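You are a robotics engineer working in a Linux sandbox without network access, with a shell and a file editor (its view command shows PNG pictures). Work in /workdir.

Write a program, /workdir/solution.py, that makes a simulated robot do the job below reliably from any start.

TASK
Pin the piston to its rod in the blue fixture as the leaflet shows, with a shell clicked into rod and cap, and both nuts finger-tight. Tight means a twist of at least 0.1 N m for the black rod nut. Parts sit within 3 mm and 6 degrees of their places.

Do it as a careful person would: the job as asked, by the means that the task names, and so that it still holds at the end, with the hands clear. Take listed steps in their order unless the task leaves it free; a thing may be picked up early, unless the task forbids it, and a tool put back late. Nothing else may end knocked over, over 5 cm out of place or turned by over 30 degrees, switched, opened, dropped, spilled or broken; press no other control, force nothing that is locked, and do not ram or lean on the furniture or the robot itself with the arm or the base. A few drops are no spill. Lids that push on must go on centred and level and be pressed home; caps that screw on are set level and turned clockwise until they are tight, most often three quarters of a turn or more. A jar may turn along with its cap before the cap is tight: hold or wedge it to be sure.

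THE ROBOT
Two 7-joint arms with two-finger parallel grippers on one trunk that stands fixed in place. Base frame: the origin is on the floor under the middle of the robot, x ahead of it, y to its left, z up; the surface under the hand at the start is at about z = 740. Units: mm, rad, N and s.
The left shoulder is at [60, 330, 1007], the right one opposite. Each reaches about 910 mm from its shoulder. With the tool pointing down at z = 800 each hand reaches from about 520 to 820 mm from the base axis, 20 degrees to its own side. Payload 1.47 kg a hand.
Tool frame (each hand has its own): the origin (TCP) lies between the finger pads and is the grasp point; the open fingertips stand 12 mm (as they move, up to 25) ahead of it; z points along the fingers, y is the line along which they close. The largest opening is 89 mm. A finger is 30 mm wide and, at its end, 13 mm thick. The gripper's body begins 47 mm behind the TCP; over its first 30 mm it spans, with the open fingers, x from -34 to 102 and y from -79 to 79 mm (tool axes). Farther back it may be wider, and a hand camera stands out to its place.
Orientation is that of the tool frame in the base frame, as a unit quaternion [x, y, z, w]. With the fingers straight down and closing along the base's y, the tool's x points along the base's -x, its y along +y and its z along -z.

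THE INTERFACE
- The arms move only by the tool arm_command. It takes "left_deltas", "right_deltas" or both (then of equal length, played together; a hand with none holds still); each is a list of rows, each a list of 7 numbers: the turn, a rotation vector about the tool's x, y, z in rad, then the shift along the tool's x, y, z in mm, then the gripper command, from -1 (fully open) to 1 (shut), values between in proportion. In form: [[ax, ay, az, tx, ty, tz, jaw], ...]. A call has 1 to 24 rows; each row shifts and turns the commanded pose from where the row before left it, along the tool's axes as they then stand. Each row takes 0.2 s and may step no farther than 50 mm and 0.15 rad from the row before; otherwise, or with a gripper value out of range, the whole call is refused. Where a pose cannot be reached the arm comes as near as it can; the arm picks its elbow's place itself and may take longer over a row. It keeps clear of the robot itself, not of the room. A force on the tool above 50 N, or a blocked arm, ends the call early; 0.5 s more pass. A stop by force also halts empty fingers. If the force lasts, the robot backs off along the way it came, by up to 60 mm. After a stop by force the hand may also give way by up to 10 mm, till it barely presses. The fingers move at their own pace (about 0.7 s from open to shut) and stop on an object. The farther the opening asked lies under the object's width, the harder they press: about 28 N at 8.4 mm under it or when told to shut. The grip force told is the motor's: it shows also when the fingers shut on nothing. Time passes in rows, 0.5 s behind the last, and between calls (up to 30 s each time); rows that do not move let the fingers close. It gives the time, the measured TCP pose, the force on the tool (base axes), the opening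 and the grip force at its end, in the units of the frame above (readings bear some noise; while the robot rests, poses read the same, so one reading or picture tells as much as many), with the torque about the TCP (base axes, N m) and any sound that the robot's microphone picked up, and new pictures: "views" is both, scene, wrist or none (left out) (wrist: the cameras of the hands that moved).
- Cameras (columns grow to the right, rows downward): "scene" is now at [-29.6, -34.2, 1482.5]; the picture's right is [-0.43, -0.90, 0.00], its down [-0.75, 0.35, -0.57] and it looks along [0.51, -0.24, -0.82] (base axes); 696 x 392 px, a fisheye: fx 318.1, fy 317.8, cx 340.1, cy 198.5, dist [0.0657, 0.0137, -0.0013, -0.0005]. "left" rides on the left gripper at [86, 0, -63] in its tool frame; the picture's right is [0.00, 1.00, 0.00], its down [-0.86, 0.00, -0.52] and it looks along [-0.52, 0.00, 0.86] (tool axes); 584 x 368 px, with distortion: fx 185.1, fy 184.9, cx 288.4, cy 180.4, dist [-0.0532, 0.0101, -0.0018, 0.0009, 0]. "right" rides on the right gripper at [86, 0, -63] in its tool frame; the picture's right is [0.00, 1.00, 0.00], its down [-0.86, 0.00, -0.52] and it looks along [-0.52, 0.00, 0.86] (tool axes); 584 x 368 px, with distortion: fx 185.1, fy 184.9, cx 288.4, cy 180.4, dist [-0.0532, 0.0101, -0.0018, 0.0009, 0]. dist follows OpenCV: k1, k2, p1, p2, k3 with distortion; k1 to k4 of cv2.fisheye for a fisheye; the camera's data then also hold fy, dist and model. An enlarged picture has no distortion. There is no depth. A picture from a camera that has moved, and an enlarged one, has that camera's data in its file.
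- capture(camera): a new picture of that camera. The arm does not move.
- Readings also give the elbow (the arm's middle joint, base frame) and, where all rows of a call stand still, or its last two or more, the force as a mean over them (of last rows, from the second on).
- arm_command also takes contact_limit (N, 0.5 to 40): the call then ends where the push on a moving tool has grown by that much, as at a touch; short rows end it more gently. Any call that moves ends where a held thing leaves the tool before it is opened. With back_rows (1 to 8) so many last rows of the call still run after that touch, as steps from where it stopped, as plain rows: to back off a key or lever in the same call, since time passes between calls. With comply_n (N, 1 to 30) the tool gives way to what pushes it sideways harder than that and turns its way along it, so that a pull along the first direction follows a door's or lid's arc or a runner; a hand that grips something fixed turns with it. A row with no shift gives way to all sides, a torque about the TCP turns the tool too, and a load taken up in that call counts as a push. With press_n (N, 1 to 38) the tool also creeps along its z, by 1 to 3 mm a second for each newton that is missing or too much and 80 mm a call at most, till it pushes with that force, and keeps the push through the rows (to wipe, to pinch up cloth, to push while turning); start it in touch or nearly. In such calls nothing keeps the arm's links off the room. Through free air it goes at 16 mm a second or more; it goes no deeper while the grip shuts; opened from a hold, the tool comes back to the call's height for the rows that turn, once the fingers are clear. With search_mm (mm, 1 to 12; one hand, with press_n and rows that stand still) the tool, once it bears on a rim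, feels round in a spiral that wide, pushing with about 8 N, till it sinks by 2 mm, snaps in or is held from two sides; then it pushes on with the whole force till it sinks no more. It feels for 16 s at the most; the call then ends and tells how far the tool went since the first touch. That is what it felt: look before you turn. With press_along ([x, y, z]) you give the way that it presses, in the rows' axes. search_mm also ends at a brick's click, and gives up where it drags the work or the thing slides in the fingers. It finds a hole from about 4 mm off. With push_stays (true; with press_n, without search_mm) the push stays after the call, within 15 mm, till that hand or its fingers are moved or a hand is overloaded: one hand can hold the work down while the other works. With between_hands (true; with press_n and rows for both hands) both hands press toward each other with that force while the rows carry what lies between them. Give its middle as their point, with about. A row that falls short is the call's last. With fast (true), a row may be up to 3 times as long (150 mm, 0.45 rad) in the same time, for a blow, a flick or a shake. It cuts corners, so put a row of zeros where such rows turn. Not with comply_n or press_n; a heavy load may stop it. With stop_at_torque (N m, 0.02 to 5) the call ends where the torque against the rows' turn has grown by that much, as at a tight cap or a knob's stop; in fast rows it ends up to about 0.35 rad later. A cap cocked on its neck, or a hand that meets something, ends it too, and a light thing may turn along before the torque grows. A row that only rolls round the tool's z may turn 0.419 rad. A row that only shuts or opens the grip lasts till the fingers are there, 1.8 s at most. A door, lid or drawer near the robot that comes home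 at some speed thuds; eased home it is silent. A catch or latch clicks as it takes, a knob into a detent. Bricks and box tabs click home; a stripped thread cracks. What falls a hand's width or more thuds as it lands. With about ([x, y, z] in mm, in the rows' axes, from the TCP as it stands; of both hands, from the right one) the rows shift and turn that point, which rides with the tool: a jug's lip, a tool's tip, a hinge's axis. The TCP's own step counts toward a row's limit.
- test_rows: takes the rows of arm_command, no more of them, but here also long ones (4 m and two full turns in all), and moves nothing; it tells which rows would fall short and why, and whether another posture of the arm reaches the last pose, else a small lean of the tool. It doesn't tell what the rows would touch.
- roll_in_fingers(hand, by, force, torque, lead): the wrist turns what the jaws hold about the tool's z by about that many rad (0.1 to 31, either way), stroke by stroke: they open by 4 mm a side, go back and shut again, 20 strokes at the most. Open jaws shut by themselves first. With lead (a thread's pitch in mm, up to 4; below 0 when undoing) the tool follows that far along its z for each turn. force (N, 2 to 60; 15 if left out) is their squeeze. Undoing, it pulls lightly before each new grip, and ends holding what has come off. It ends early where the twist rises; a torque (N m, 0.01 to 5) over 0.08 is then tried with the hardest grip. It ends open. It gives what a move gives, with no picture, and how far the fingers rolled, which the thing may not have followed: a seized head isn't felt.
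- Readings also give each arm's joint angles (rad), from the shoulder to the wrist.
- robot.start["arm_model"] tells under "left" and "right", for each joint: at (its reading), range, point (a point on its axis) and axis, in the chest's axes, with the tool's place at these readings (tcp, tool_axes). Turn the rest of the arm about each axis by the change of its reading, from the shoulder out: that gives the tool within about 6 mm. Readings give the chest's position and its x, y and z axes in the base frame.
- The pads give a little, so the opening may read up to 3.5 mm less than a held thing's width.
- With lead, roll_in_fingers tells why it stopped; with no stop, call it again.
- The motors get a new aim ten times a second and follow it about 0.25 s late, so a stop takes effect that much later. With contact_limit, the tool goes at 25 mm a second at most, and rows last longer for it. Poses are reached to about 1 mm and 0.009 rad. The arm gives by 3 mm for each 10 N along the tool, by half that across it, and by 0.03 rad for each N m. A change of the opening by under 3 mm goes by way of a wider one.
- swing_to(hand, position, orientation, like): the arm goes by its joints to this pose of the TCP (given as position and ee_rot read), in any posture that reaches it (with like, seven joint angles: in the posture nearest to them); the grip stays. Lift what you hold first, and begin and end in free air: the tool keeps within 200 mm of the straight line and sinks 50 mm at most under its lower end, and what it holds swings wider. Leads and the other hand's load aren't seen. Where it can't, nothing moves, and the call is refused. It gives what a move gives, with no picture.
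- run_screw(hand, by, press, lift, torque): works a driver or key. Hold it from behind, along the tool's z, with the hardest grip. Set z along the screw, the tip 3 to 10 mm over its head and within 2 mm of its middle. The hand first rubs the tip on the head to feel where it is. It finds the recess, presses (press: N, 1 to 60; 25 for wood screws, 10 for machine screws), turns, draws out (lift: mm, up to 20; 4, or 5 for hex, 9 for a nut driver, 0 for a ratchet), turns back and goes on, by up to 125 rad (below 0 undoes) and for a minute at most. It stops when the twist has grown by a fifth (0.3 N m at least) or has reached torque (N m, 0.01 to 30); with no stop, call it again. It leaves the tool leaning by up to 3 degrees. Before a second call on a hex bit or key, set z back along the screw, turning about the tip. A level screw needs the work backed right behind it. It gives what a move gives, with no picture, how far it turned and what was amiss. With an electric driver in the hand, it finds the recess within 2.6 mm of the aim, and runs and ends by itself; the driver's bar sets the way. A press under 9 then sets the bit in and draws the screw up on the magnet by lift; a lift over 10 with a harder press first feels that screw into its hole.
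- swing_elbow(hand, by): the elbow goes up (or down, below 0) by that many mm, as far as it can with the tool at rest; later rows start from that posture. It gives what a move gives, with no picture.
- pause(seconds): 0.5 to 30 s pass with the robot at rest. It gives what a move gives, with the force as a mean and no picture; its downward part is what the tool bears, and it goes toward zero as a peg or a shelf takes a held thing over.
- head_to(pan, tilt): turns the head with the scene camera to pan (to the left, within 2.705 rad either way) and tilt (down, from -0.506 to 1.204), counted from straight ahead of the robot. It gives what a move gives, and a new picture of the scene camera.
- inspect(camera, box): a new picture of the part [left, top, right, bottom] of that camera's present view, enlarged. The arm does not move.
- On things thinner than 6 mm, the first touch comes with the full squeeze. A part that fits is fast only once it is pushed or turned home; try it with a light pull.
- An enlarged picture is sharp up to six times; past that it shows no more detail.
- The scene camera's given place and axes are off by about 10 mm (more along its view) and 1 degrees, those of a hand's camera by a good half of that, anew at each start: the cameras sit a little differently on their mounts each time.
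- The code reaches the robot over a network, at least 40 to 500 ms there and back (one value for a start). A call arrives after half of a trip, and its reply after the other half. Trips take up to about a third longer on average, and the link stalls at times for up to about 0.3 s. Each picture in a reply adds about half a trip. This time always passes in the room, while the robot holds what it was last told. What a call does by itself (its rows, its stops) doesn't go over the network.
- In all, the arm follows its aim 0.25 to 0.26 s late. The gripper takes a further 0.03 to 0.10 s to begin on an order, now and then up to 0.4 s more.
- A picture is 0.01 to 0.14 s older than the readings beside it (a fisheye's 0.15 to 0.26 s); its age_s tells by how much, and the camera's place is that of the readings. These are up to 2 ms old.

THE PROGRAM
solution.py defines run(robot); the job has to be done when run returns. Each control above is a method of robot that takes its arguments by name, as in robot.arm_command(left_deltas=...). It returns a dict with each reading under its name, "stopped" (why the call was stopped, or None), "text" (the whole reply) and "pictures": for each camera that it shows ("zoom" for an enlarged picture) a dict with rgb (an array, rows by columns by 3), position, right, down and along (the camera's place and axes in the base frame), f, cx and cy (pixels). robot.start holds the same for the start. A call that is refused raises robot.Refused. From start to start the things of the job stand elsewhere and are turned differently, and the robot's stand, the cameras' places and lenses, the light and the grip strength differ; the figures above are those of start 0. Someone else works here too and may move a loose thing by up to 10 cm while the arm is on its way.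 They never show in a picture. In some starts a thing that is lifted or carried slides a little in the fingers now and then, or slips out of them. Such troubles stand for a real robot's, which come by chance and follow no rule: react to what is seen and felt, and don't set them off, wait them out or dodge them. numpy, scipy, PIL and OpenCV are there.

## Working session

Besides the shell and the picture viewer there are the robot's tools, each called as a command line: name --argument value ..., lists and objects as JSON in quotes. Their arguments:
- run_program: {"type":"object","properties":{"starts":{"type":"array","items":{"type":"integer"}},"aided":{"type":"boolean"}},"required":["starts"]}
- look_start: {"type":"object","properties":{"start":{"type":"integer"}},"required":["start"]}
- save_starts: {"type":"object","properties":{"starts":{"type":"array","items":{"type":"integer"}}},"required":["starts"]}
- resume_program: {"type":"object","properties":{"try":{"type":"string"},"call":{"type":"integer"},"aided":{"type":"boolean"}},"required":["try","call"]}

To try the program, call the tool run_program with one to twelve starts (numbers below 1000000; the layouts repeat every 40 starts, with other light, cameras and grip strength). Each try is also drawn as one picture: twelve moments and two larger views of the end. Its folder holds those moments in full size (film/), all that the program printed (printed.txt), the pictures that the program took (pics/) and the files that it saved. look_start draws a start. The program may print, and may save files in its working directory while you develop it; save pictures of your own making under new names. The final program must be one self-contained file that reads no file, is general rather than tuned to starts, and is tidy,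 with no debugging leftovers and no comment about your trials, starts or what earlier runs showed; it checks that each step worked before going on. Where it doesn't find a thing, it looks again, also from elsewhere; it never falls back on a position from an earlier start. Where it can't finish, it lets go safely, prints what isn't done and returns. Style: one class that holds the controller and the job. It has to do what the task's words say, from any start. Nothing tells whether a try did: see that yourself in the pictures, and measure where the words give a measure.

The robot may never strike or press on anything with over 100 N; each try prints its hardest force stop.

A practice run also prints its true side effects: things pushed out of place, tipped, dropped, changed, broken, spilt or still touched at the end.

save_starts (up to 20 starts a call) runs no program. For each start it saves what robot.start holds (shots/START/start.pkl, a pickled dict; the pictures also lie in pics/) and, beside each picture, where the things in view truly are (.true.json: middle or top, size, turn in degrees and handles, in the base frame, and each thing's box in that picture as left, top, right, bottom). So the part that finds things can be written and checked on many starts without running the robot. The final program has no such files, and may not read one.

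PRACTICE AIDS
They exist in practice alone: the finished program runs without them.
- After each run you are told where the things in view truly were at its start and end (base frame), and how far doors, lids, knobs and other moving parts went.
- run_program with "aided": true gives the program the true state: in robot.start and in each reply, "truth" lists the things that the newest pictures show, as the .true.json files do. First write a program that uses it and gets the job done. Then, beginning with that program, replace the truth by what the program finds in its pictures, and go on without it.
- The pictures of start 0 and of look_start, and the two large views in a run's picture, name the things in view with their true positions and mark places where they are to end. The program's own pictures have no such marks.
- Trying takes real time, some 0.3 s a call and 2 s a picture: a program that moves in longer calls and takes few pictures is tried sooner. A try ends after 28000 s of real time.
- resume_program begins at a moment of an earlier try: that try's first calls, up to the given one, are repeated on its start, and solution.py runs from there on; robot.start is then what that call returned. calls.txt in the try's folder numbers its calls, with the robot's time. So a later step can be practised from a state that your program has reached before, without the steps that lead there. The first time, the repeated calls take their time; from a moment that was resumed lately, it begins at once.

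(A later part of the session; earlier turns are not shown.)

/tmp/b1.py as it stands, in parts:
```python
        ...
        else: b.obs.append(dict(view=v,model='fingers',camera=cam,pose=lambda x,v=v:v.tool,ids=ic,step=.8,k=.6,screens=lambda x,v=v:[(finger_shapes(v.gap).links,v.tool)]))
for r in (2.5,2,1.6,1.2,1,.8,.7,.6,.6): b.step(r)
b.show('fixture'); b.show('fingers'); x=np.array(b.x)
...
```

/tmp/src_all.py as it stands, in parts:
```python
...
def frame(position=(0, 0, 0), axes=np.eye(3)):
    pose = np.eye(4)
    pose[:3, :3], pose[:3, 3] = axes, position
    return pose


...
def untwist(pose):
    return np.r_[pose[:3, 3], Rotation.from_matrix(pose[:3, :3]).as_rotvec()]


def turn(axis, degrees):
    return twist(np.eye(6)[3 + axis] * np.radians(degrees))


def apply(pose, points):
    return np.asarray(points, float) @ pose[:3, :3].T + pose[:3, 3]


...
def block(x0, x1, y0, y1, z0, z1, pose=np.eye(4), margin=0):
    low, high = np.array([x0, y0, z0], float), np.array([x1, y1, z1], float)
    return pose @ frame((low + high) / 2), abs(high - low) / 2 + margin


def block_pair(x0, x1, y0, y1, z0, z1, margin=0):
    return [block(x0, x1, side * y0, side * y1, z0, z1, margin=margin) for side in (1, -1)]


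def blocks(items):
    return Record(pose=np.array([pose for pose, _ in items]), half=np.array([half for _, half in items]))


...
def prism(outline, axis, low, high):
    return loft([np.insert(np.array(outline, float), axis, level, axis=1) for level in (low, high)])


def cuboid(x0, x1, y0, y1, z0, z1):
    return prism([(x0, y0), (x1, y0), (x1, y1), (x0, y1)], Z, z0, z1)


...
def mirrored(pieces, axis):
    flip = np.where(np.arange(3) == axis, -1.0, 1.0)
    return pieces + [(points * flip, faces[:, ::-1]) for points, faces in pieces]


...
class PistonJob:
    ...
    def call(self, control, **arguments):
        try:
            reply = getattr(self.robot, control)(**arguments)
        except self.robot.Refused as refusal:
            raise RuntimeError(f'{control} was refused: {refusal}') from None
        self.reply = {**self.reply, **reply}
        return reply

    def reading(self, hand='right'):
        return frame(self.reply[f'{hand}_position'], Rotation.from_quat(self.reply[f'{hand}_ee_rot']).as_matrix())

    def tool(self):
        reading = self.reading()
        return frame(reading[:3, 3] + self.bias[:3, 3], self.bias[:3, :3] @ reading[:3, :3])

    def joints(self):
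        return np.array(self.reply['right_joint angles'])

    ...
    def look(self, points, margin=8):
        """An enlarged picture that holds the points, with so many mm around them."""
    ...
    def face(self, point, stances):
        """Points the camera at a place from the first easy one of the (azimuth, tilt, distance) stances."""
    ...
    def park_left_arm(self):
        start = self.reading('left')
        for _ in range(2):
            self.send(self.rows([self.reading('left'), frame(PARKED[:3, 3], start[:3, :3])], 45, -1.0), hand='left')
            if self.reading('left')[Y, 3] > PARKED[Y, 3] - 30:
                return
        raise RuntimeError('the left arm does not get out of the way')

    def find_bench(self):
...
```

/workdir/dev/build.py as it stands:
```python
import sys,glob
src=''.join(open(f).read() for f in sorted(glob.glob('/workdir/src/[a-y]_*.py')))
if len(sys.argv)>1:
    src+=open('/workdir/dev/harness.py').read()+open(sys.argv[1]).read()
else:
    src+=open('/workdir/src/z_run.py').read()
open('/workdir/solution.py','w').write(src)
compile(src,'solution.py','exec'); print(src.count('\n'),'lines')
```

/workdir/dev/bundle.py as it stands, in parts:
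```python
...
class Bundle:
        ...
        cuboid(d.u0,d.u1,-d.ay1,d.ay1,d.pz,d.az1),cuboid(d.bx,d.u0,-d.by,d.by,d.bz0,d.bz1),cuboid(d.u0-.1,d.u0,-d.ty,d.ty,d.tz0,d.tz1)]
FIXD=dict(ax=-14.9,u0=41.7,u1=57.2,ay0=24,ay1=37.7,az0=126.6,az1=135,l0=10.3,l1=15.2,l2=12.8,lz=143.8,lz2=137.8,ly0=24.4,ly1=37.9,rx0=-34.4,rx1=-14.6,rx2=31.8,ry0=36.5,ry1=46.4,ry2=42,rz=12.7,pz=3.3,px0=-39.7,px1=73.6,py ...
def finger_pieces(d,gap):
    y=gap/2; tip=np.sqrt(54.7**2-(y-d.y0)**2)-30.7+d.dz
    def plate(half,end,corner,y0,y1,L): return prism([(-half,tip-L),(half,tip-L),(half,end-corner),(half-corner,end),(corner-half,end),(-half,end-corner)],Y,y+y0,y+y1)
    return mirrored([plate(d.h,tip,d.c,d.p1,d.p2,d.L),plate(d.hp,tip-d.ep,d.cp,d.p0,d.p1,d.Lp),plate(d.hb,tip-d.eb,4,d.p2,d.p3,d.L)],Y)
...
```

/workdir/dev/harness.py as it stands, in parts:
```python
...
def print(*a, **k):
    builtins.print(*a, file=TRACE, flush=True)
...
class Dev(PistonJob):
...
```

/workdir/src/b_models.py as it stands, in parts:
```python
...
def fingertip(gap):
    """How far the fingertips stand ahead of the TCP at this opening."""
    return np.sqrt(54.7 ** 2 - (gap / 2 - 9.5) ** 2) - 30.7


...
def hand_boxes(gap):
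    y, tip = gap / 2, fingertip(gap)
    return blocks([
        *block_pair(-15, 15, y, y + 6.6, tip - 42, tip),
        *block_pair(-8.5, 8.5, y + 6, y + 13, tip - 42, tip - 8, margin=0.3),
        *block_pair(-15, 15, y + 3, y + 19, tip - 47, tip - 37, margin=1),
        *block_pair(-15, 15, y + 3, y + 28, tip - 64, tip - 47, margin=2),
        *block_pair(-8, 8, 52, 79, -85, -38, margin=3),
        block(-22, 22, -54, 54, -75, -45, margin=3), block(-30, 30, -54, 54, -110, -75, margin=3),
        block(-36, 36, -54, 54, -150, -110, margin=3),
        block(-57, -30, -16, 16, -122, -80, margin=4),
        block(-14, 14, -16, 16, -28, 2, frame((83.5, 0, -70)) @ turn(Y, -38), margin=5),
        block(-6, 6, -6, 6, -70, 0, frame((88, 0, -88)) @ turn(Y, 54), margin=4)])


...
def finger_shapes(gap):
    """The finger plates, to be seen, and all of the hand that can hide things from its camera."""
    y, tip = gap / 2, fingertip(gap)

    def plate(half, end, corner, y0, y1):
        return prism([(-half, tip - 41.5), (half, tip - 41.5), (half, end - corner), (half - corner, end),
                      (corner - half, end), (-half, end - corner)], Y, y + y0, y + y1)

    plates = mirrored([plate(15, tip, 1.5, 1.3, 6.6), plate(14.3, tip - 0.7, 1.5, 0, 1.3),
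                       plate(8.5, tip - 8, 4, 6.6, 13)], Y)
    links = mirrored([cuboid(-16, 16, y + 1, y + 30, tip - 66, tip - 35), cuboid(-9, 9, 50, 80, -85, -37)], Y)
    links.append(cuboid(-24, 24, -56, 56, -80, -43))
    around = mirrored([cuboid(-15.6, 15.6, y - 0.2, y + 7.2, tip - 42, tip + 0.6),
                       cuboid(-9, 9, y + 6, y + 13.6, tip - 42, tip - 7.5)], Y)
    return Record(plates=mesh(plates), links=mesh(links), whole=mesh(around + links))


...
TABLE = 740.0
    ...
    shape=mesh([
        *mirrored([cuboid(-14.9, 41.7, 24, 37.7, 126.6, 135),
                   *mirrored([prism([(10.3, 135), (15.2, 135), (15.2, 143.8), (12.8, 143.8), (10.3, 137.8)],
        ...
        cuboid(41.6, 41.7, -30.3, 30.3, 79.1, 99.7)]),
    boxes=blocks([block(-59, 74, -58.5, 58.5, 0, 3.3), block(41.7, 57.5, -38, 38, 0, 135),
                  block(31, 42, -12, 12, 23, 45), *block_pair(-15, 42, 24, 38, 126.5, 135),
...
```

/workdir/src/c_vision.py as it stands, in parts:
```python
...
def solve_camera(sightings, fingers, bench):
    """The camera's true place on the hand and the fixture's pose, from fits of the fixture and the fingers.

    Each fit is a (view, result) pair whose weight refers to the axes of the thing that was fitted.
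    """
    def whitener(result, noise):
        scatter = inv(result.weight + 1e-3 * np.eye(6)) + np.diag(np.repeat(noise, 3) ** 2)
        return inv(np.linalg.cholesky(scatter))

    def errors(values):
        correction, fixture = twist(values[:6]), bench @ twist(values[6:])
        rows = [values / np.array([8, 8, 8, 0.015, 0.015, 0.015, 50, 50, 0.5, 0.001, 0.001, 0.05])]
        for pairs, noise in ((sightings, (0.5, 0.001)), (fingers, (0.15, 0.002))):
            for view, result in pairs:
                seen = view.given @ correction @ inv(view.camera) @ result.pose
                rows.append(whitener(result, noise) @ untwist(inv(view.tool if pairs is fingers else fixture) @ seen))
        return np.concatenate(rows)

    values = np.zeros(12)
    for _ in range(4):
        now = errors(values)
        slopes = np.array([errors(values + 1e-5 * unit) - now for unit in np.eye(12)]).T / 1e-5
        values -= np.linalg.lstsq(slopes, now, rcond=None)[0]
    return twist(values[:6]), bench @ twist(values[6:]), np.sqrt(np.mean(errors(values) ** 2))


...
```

View /tmp/o.png

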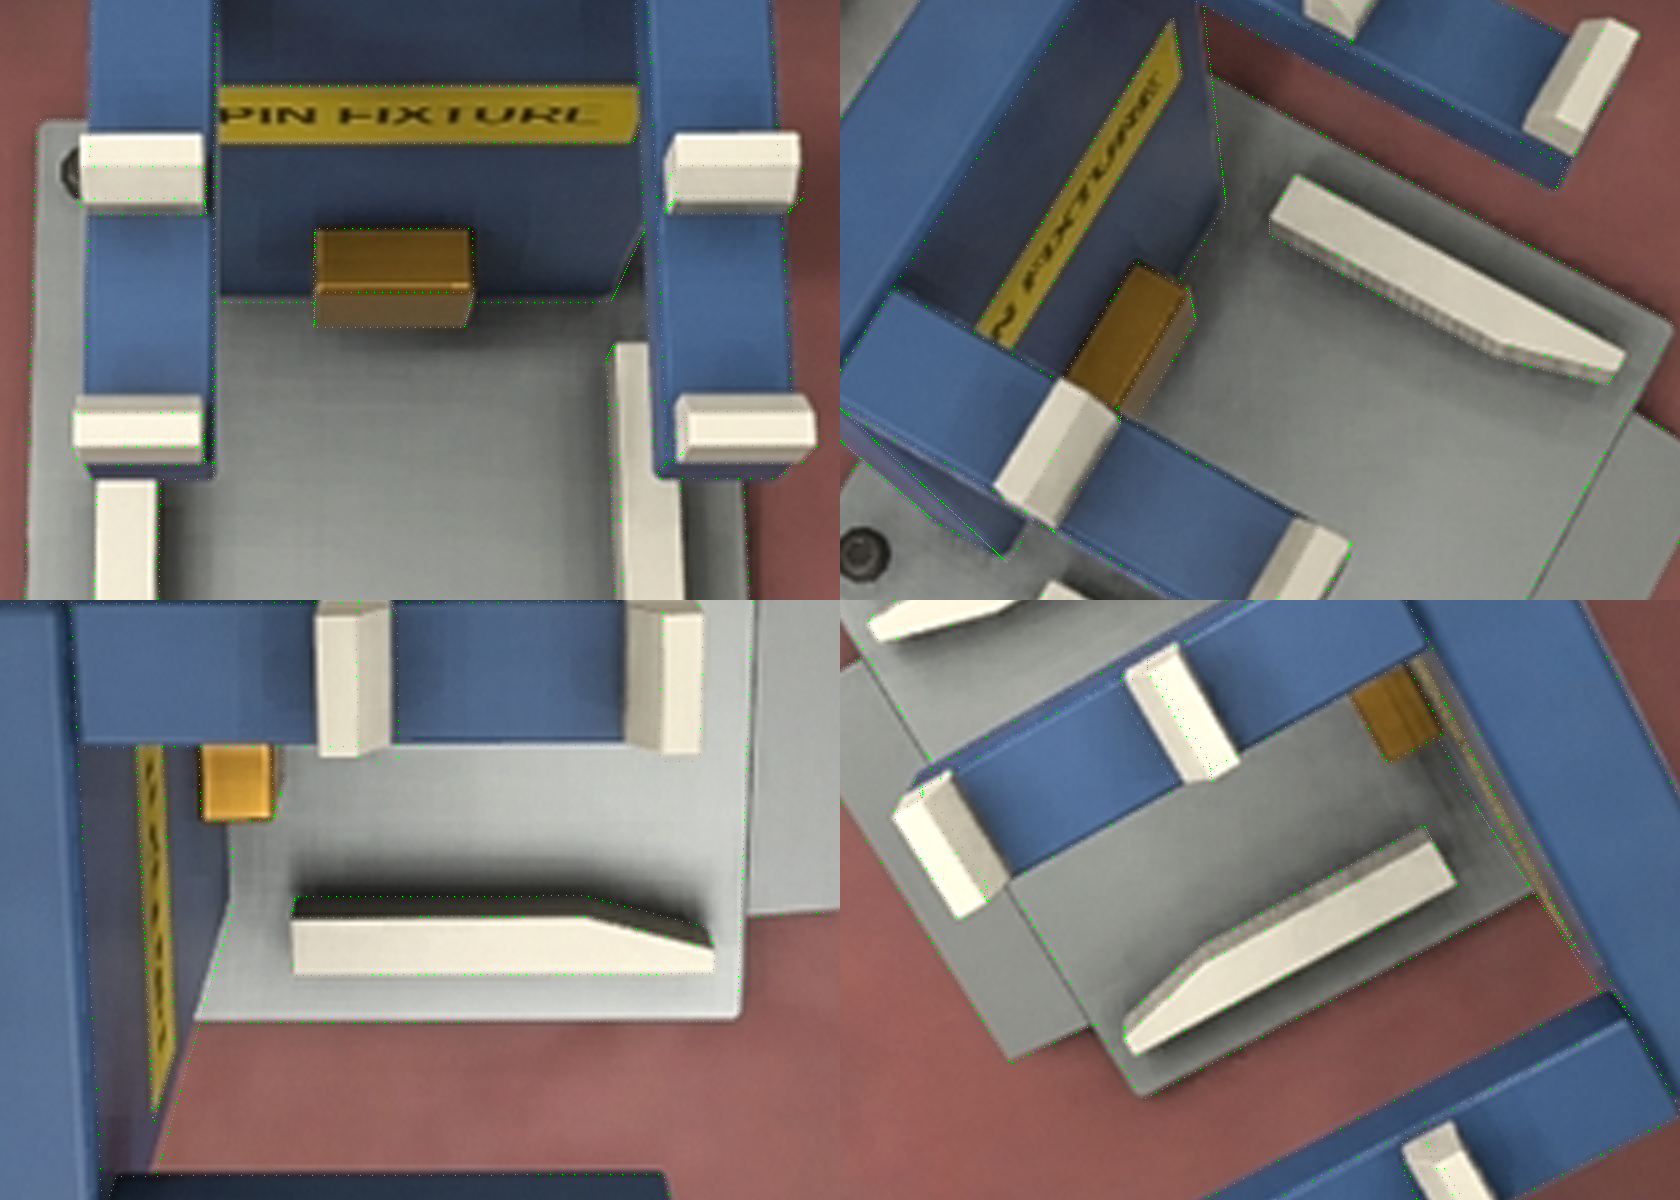

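```bash
cd /workdir && sed -i 's/l0=10.3,l1=15.2,l2=12.8,lz=143.8,lz2=137.8/l0=9.9,l1=15.1,l2=11.9,lz=143.1,lz2=138/' dev/bundle.py && sed -i 's/for r in (2.5,2,1.6,1.2,1,.8,.7,.6,.6): b.step(r)/for r in (2.5,2,1.6,1.2,1,.8,.7,.6,.6):\n    b.step(r)\n    if r>.9:\n        for k in ("l0","l2","lz2"): i=b.models["fixture"][1][k]; b.x[i]=b.x0[i]/' /tmp/b1.py && python3 /tmp/b1.py 0.05 | head -1
python3 - <<'E'
p='/workdir/src/b_models.py'; s=open(p).read()
s=s.replace("np.sqrt(54.7 ** 2 - (gap / 2 - 9.5) ** 2) - 30.7","np.sqrt(54.7 ** 2 - (gap / 2 - 9.2) ** 2) - 29.85")
s=s.replace("""        *block_pair(-15, 15, y, y + 6.6, tip - 42, tip),
        *block_pair(-8.5, 8.5, y + 6, y + 13, tip - 42, tip - 8, margin=0.3),
""","""        *block_pair(-15.3, 15.3, y, y + 7.1, tip - 42, tip),
        *block_pair(-8, 8, y + 6, y + 14, tip - 42, tip - 7),
""")
a=s.index("    def plate(half"); b=s.index("    links = mirrored")
s=s[:a]+'''    def plate(half, back, short, corner, y0, y1):
        end = tip - short
        return prism([(-half, tip - back), (half, tip - back), (half, end - corner), (half - corner, end),
                      (corner - half, end), (-half, end - corner)], Y, y + y0, y + y1)

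    plates = mirrored([plate(15.7, 39.4, 0, 2.2, 2.15, 7.15), plate(14.63, 38.3, 1.1, 1.9, 0.16, 2.15),
                       plate(7.5, 39.4, 7.2, 4, 7.15, 14.1)], Y)
'''+s[b:]
s=s.replace("""    around = mirrored([cuboid(-15.6, 15.6, y - 0.2, y + 7.2, tip - 42, tip + 0.6),
                       cuboid(-9, 9, y + 6, y + 13.6, tip - 42, tip - 7.5)], Y)""","""    around = mirrored([cuboid(-16.1, 16.1, y - 0.2, y + 7.7, tip - 42, tip + 0.4),
                       cuboid(-8.5, 8.5, y + 6, y + 14.6, tip - 42, tip - 6.7)], Y)""")
a=s.index("        *mirrored([cuboid(-14.9"); b=s.index("    boxes=blocks([block(-59")
s=s[:a]+'''        *mirrored([cuboid(-14.8, 41.45, 24, 37.55, 125.9, 134.7),
                   *mirrored([prism([(10, 134.7), (15.1, 134.7), (15.1, 143.1), (11.8, 143.1), (10, 138)],
                                    Y, 24.7, 38)], X),
                   prism([(-34, 41.9), (-14.4, 36.5), (31.7, 36.5), (31.7, 46), (-34, 46)], Z, 3.1, 12.7)], Y),
        cuboid(-39.3, 73.6, -58, 58, 0, 3.1), prism([(-58.2, 0), (-39.3, 0), (-39.3, 3.1)], Y, -40.2, 40.2),
        cuboid(41.45, 56.9, -37.55, 37.55, 3.1, 134.7), cuboid(31.5, 41.45, -11.75, 11.75, 23.15, 42.1),
        cuboid(41.35, 41.45, -30.4, 30.4, 78.9, 99.4)]),
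'''+s[b:]
open(p,'w').write(s)
p='/workdir/src/c_vision.py'; s=open(p).read()
s=s.replace('''    values = np.zeros(12)
    for _ in range(4):''','''    bench = frame((*bench[:2, 3], TABLE)) @ turn(Z, np.degrees(untwist(bench)[5]))
    values = np.zeros(12)
    for _ in range(4):''').replace("[8, 8, 8, 0.015, 0.015, 0.015, 50, 50, 0.5, 0.001, 0.001, 0.05]","[8, 8, 8, 0.015, 0.015, 0.015, 50, 50, 0.2, 1e-4, 1e-4, 0.05]").replace("((sightings, (0.5, 0.001)), (fingers, (0.15, 0.002)))","((sightings, (0.3, 0.0007)), (fingers, (0.1, 0.002)))")
open(p,'w').write(s)
E
cat > dev/t_prec.py <<'E'
def run(robot):
    j = Dev(robot)
    j.find_bench(); j.park_left_arm()
    j.face(apply(j.bench, (-100, 0, 0)), [(0, 45, 230), (0, 25, 230)])
    T0 = j.reading(); out = []
    def go(d, n=1, label=''):
        r = np.array(d) @ j.reading()[:3, :3]
        j.robot_reply = j.call('arm_command', right_deltas=[[0, 0, 0, *r, -1]] + [[0, 0, 0, 0, 0, 0, -1]] * (n - 1))
        out.append(f"{label} {d} n{n} -> {j.reading()[:3, 3] - T0[:3, 3]} rot {np.degrees(untwist(j.reading() @ inv(T0))[3:])} q {np.round((j.joints() - q0) * 1000).astype(int)}")
    q0 = j.joints()
    for i in range(4): go((0, 0, 0))
    for i in range(2): go((0, 0, 0), 6)
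    for i in range(8): go((0, 0.3, 0))
    for i in range(6): go((0, -0.3, 0), 4)
    for i in range(6): go((0, 0, 0.3))
    for i in range(2): go((20, 0, 0)); go((-20, 0, 0))
    for i in range(3):
        j.call('pause', seconds=1); out.append(f"pause {j.reading()[:3, 3] - T0[:3, 3]}")
    for i in range(5):
        go((0, 0, 0)); v = j.look(apply(j.bench, [(0, 0, 0)])); out.append(f"   pic {v.tool[:3, 3] - T0[:3, 3]} {np.degrees(untwist(v.tool @ inv(T0))[3:])}")
    print('\n'.join(out))
E
python3 dev/build.py dev/t_prec.py
```

```text
fixture dict(ax=-14.78, u0=41.49, u1=56.94, ay0=24.02, ay1=37.52, az0=125.99, az1=134.80, l0=8.89, l1=15.12, l2=11.47, lz=143.04, lz2=137.75, ly0=24.86, ly1=38.10, rx0=-33.96, rx1=-14.32, rx2=31.76, ry0=36.50, ry1=46.06, ry2=41.92, rz=12.76, pz=3.05, px0=-39.21, px1=73.67, py=58.02, mx=-58.10, my=40.20, bx=31.54, by=11.73, bz0=23.23, bz1=42.20, ty=30.37, tz0=79.00, tz1=99.50)
1592 lines
```

run_program --starts '[17]' --aided true

```text
start 17: the program ran to its end; ended at 62 s after 46 calls; force stops 0; side effects: none; picture: runs/011_start17/film.png
truly, at the start (base frame, mm): piston middle [512.0, -259.0, 765.0], turned -168.0 degrees; connecting rod middle [594.0, -97.0, 750.0], turned -88.0 degrees; piston pin middle [510.0, -371.0, 767.0], turned -90.0 degrees; rod cap middle [412.0, -269.0, 754.0], turned -109.0 degrees; bearing shell middle [424.0, -107.0, 750.0], turned -70.0 degrees; bearing shell middle [432.0, -169.0, 750.0], turned -81.0 degrees; black rod nut middle [699.0, -384.0, 745.0], turned 110.0 degrees; black rod nut middle [547.0, -417.0, 745.0], turned 151.0 degrees; air line plug middle [400.0, 28.0, 746.0], turned 90.0 degrees; air line plug middle [440.0, 28.0, 746.0], turned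 90.0 degrees; air line plug middle [480.0, 28.0, 746.0], turned 90.0 degrees; air line plug middle [520.0, 28.0, 746.0], turned 90.0 degrees; air line plug middle [560.0, 28.0, 746.0], turned 90.0 degrees
truly, at the end (base frame, mm): piston middle [512.0, -259.0, 765.0], turned -168.0 degrees; connecting rod middle [594.0, -97.0, 750.0], turned -88.0 degrees; piston pin middle [510.0, -371.0, 767.0], turned -90.0 degrees; rod cap middle [412.0, -269.0, 754.0], turned -109.0 degrees; bearing shell middle [424.0, -107.0, 750.0], turned -70.0 degrees; bearing shell middle [432.0, -169.0, 750.0], turned -81.0 degrees; black rod nut middle [699.0, -384.0, 745.0], turned 110.0 degrees; black rod nut middle [547.0, -417.0, 745.0], turned 151.0 degrees; air line plug middle [480.0, 28.0, 746.0], turned 90.0 degrees; air line plug middle [520.0, 28.0, 746.0], turned 90.0 degrees; air line plug middle [440.0, 28.0, 746.0], turned 90.0 degrees; air line plug middle [560.0, 28.0, 746.0], turned 90.0 degrees; air line plug middle [400.0, 28.0, 746.0], turned 90.0 degrees; piston and rod leaflet middle [880.0, -270.0, 953.0], turned -90.0 degrees; valve bridge middle [515.0, 530.0, 748.0], turned -86.0 degrees; valve bridge middle [515.0, 580.0, 748.0], turned -94.0 degrees
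```

```bash
cd /workdir && grep -v '^  \[' runs/011_start17/trace.txt
```

```text
 (0, 0, 0) n1 -> [-0.2  0.   0. ] rot [ 0.04  0.11 -0.11] q [ 3  2 -1  0 -2  0  0]
 (0, 0, 0) n1 -> [-0.2 -0.1  0. ] rot [ 0.04  0.11 -0.11] q [ 3  2 -1  0 -2  0  0]
 (0, 0, 0) n1 -> [-0.2  0.   0. ] rot [ 0.04  0.11 -0.11] q [ 3  2 -1  0 -2  0  0]
 (0, 0, 0) n1 -> [-0.2  0.   0. ] rot [ 0.04  0.11 -0.11] q [ 3  2 -1  0 -2  0  0]
 (0, 0, 0) n6 -> [-0.2 -0.1  0. ] rot [ 0.04  0.11 -0.11] q [ 3  2 -1  0 -2  0  0]
 (0, 0, 0) n6 -> [-0.2  0.   0. ] rot [ 0.04  0.11 -0.11] q [ 3  2 -1  0 -2  0  0]
 (0, 0.3, 0) n1 -> [ 0.3  0.9 -0.1] rot [ 0.04  0.11 -0.11] q [ 0  0  2 -2  0 -2  1]
 (0, 0.3, 0) n1 -> [ 0.2  0.9 -0.1] rot [ 0.04  0.11 -0.11] q [ 0  0  2 -2  0 -2  1]
 (0, 0.3, 0) n1 -> [ 0.2  0.9 -0.1] rot [ 0.04  0.11 -0.11] q [ 0  0  2 -2  0 -2  1]
 (0, 0.3, 0) n1 -> [ 0.2  0.9 -0.1] rot [ 0.04  0.11 -0.11] q [ 0  0  2 -2  0 -2  1]
 (0, 0.3, 0) n1 -> [-0.6  2.1  0.1] rot [0.11 0.11 0.04] q [ 5 -1  2 -2  2 -5  3]
 (0, 0.3, 0) n1 -> [-0.5  2.2  0.1] rot [ 0.04  0.11 -0.11] q [ 5 -1  2 -2  2 -3  3]
 (0, 0.3, 0) n1 -> [-0.5  2.2  0.1] rot [ 0.04  0.11 -0.11] q [ 5 -1  2 -2  2 -3  3]
 (0, 0.3, 0) n1 -> [-0.2  3.   0.3] rot [ 0.04  0.11 -0.11] q [ 3 -1  7 -4  3 -5  5]
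 (0, -0.3, 0) n4 -> [-0.3  3.1  0.3] rot [ 0.04  0.11 -0.11] q [ 3 -1  7 -4  3 -5  5]
 (0, -0.3, 0) n4 -> [-0.4  1.9  0.1] rot [ 0.04  0.11 -0.11] q [ 5 -1  2 -2  2 -3  5]
 (0, -0.3, 0) n4 -> [-0.4  1.9  0.1] rot [ 0.04  0.11 -0.11] q [ 5 -1  2 -2  2 -3  5]
 (0, -0.3, 0) n4 -> [-0.4  1.9  0.1] rot [ 0.04  0.11 -0.11] q [ 5 -1  2 -2  2 -3  5]
 (0, -0.3, 0) n4 -> [-0.3  1.3  0. ] rot [ 0.04  0.11 -0.11] q [ 3 -1  2 -2 -2 -2  5]
 (0, -0.3, 0) n4 -> [-0.3  1.3  0. ] rot [ 0.04  0.11 -0.11] q [ 3 -1  2 -2 -2 -2  5]
 (0, 0, 0.3) n1 -> [-0.4  0.2  0.1] rot [0.11 0.11 0.04] q [ 5 -1 -1  2 -4  0  5]
 (0, 0, 0.3) n1 -> [-0.4  0.2  0.1] rot [ 0.04  0.11 -0.11] q [ 5 -1 -1  2 -4  0  5]
 (0, 0, 0.3) n1 -> [-0.4  0.2  0.1] rot [ 0.04  0.11 -0.11] q [ 5 -1 -1  2 -4  0  5]
 (0, 0, 0.3) n1 -> [-0.4  0.2  0.1] rot [ 0.04  0.11 -0.11] q [ 5 -1 -1  2 -4  0  5]
 (0, 0, 0.3) n1 -> [-0.2  1.5  1.3] rot [ 0.04  0.11 -0.11] q [ 8  2 -3 -2 -5 -5  7]
 (0, 0, 0.3) n1 -> [-0.3  1.4  1.2] rot [ 0.04  0.11 -0.11] q [ 8  0 -3 -2 -5 -5  7]
 (20, 0, 0) n1 -> [20.3  1.3  1.1] rot [ 0.04  0.11 -0.11] q [-140   37  102  -73    5  -17  -46]
 (-20, 0, 0) n1 -> [-0.2  1.1  2. ] rot [ 0.15 -0.   -0.06] q [ 12  18 -15  -7  21 -16 -34]
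 (20, 0, 0) n1 -> [20.2  1.5  1.4] rot [0.11 0.11 0.04] q [-135   30  102  -72   -9  -14  -27]
 (-20, 0, 0) n1 -> [0.1 2.  1.2] rot [ 0.11 -0.    0.04] q [  8   9  -5  -5  10 -10 -14]
pause [0.3 1.7 0.9]
pause [0.3 1.7 0.9]
pause [0.3 1.7 0.9]
 (0, 0, 0) n1 -> [0.3 1.7 0.9] rot [ 0.04  0.11 -0.11] q [  5   9  -3  -5  10 -10 -14]
   pic [ 1.15  2.55 -0.05] [ 0.16 -0.05 -0.12]
 (0, 0, 0) n1 -> [0.3 1.7 0.9] rot [ 0.04  0.11 -0.11] q [  5   9  -3  -5  10 -10 -14]
   pic [ 1.15  2.55 -0.05] [ 0.16 -0.05 -0.12]
 (0, 0, 0) n1 -> [0.3 1.7 0.9] rot [ 0.04  0.11 -0.11] q [  5   9  -3  -5  10 -10 -14]
   pic [ 1.15  2.55 -0.05] [ 0.16 -0.05 -0.12]
 (0, 0, 0) n1 -> [0.3 1.7 0.9] rot [ 0.04  0.11 -0.11] q [  5   9  -3  -5  10 -10 -14]
   pic [ 1.15  2.55 -0.05] [ 0.16 -0.05 -0.12]
 (0, 0, 0) n1 -> [0.3 1.7 0.9] rot [ 0.04  0.11 -0.11] q [  5   9  -3  -5  10 -10 -14]
   pic [ 1.15  2.55 -0.05] [ 0.16 -0.05 -0.12]
```

```bash
cd /workdir && ls -la . src dev runs | head -120 && wc -l src/*.py dev/*.py
```

```text
.:
total 128
drwxr-xr-x  8 agent agent  4096 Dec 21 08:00 .
drwxr-xr-x 22 root  root   4096 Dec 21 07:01 ..
drwxr-xr-x  2 agent agent  4096 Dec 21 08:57 dev
-rw-r--r--  1 agent agent   561 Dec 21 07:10 lay.py
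drwxr-xr-x  2 agent agent  4096 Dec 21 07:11 pics
drwxr-xr-x 25 agent agent  4096 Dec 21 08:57 runs
drwxr-xr-x 42 agent agent  4096 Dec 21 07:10 shots
-rw-r--r--  1 agent agent 83281 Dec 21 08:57 solution.py
drwxr-xr-x  2 agent agent  4096 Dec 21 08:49 src
drwxr-xr-x  3 agent agent  4096 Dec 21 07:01 start0

dev:
total 172
drwxr-xr-x 2 agent agent 4096 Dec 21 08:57 .
drwxr-xr-x 8 agent agent 4096 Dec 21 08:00 ..
-rw-r--r-- 1 agent agent 1501 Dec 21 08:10 armview.py
-rw-r--r-- 1 agent agent 3056 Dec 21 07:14 base.py
-rw-r--r-- 1 agent agent  353 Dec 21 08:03 build.py
-rw-r--r-- 1 agent agent 5083 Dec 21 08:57 bundle.py
-rw-r--r-- 1 agent agent 3508 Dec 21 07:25 dimfit.py
-rw-r--r-- 1 agent agent  797 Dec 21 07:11 e1.py
-rw-r--r-- 1 agent agent 1416 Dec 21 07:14 e2.py
-rw-r--r-- 1 agent agent 2156 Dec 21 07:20 e3.py
-rw-r--r-- 1 agent agent 2895 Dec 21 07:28 e4.py
-rw-r--r-- 1 agent agent  582 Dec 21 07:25 f1.py
-rw-r--r-- 1 agent agent  905 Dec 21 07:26 f2.py
-rw-r--r-- 1 agent agent  845 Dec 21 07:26 f3.py
-rw-r--r-- 1 agent agent 1550 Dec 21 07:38 f4.py
-rw-r--r-- 1 agent agent 1400 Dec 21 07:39 f5.py
-rw-r--r-- 1 agent agent 1368 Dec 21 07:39 f6.py
-rw-r--r-- 1 agent agent 1666 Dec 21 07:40 f7.py
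-rw-r--r-- 1 agent agent 1387 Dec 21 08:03 fake.py
-rw-r--r-- 1 agent agent 1862 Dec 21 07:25 fix.pkl
-rw-r--r-- 1 agent agent 1869 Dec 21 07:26 fix2.pkl
-rw-r--r-- 1 agent agent 5900 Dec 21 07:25 geo.py
-rw-r--r-- 1 agent agent 4952 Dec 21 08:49 harness.py
-rw-r--r-- 1 agent agent 1182 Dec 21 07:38 he17.pkl
-rw-r--r-- 1 agent agent  825 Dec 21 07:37 k1.py
-rw-r--r-- 1 agent agent 1095 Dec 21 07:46 k2.py
-rw-r--r-- 1 agent agent 1562 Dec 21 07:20 kin.py
-rw-r--r-- 1 agent agent 2773 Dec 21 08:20 lib.py
-rw-r--r-- 1 agent agent 4010 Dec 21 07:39 models.py
-rw-r--r-- 1 agent agent  657 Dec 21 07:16 mont.py
-rw-r--r-- 1 agent agent 2111 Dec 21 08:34 p_all.py
-rw-r--r-- 1 agent agent 2154 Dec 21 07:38 parts.pkl
-rw-r--r-- 1 agent agent  634 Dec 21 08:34 plib.py
-rw-r--r-- 1 agent agent  161 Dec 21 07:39 room.txt
-rw-r--r-- 1 agent agent  711 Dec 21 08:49 t_all.py
-rw-r--r-- 1 agent agent  830 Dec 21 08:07 t_collect.py
-rw-r--r-- 1 agent agent 1141 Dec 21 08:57 t_prec.py
-rw-r--r-- 1 agent agent 1731 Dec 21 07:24 tri.py
-rw-r--r-- 1 agent agent  228 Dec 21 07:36 v4.py
-rw-r--r-- 1 agent agent 1289 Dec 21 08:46 why.py

runs:
total 100
drwxr-xr-x 25 agent agent 4096 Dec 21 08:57 .
drwxr-xr-x  8 agent agent 4096 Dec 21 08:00 ..
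drwxr-xr-x  3 agent agent 4096 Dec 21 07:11 003_start1
drwxr-xr-x  4 agent agent 4096 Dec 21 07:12 004_start0
drwxr-xr-x  4 agent agent 4096 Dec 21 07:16 005_start0
drwxr-xr-x  4 agent agent 4096 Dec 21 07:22 006_start0
drwxr-xr-x  4 agent agent 4096 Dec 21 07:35 007_start17
drwxr-xr-x  4 agent agent 4096 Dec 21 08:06 008_start0
drwxr-xr-x  4 agent agent 4096 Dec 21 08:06 008_start11
drwxr-xr-x  4 agent agent 4096 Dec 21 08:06 008_start20
drwxr-xr-x  4 agent agent 4096 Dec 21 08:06 008_start30
drwxr-xr-x  4 agent agent 4096 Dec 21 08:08 009_start10
drwxr-xr-x  4 agent agent 4096 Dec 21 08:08 009_start12
drwxr-xr-x  4 agent agent 4096 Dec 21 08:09 009_start14
drwxr-xr-x  4 agent agent 4096 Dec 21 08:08 009_start18
drwxr-xr-x  4 agent agent 4096 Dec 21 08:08 009_start22
drwxr-xr-x  4 agent agent 4096 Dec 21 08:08 009_start25
drwxr-xr-x  4 agent agent 4096 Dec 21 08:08 009_start32
drwxr-xr-x  4 agent agent 4096 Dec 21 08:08 009_start35
drwxr-xr-x  4 agent agent 4096 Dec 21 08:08 009_start37
drwxr-xr-x  4 agent agent 4096 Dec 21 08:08 009_start38
drwxr-xr-x  4 agent agent 4096 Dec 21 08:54 010_start17
drwxr-xr-x  4 agent agent 4096 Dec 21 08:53 010_start20
drwxr-xr-x  4 agent agent 4096 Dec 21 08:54 010_start3
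drwxr-xr-x  4 agent agent 4096 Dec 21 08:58 011_start17

src:
total 96
drwxr-xr-x 2 agent agent  4096 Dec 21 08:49 .
drwxr-xr-x 8 agent agent  4096 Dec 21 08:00 ..
-rw-r--r-- 1 agent agent 10240 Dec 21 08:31 a_geometry.py
-rw-r--r-- 1 agent agent 11943 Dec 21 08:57 b_models.py
-rw-r--r-- 1 agent agent 14680 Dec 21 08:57 c_vision.py
-rw-r--r-- 1 agent agent  7082 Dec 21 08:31 d_arm.py
-rw-r--r-- 1 agent agent 18186 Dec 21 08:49 e_job.py
-rw-r--r-- 1 agent agent 10307 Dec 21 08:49 f_handling.py
-rw-r--r-- 1 agent agent  4750 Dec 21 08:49 g_steps.py
   231 src/a_geometry.py
   218 src/b_models.py
   267 src/c_vision.py
   121 src/d_arm.py
   350 src/e_job.py
   199 src/f_handling.py
   111 src/g_steps.py
    25 dev/armview.py
    60 dev/base.py
     8 dev/build.py
    60 dev/bundle.py
    61 dev/dimfit.py
    17 dev/e1.py
    27 dev/e2.py
    34 dev/e3.py
    50 dev/e4.py
     8 dev/f1.py
    19 dev/f2.py
    17 dev/f3.py
    21 dev/f4.py
    21 dev/f5.py
    30 dev/f6.py
    29 dev/f7.py
    19 dev/fake.py
   120 dev/geo.py
    74 dev/harness.py
    15 dev/k1.py
    18 dev/k2.py
    32 dev/kin.py
    49 dev/lib.py
    61 dev/models.py
    13 dev/mont.py
    35 dev/p_all.py
    12 dev/plib.py
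    12 dev/t_all.py
    16 dev/t_collect.py
    21 dev/t_prec.py
    32 dev/tri.py
     4 dev/v4.py
    19 dev/why.py
  2536 total
```

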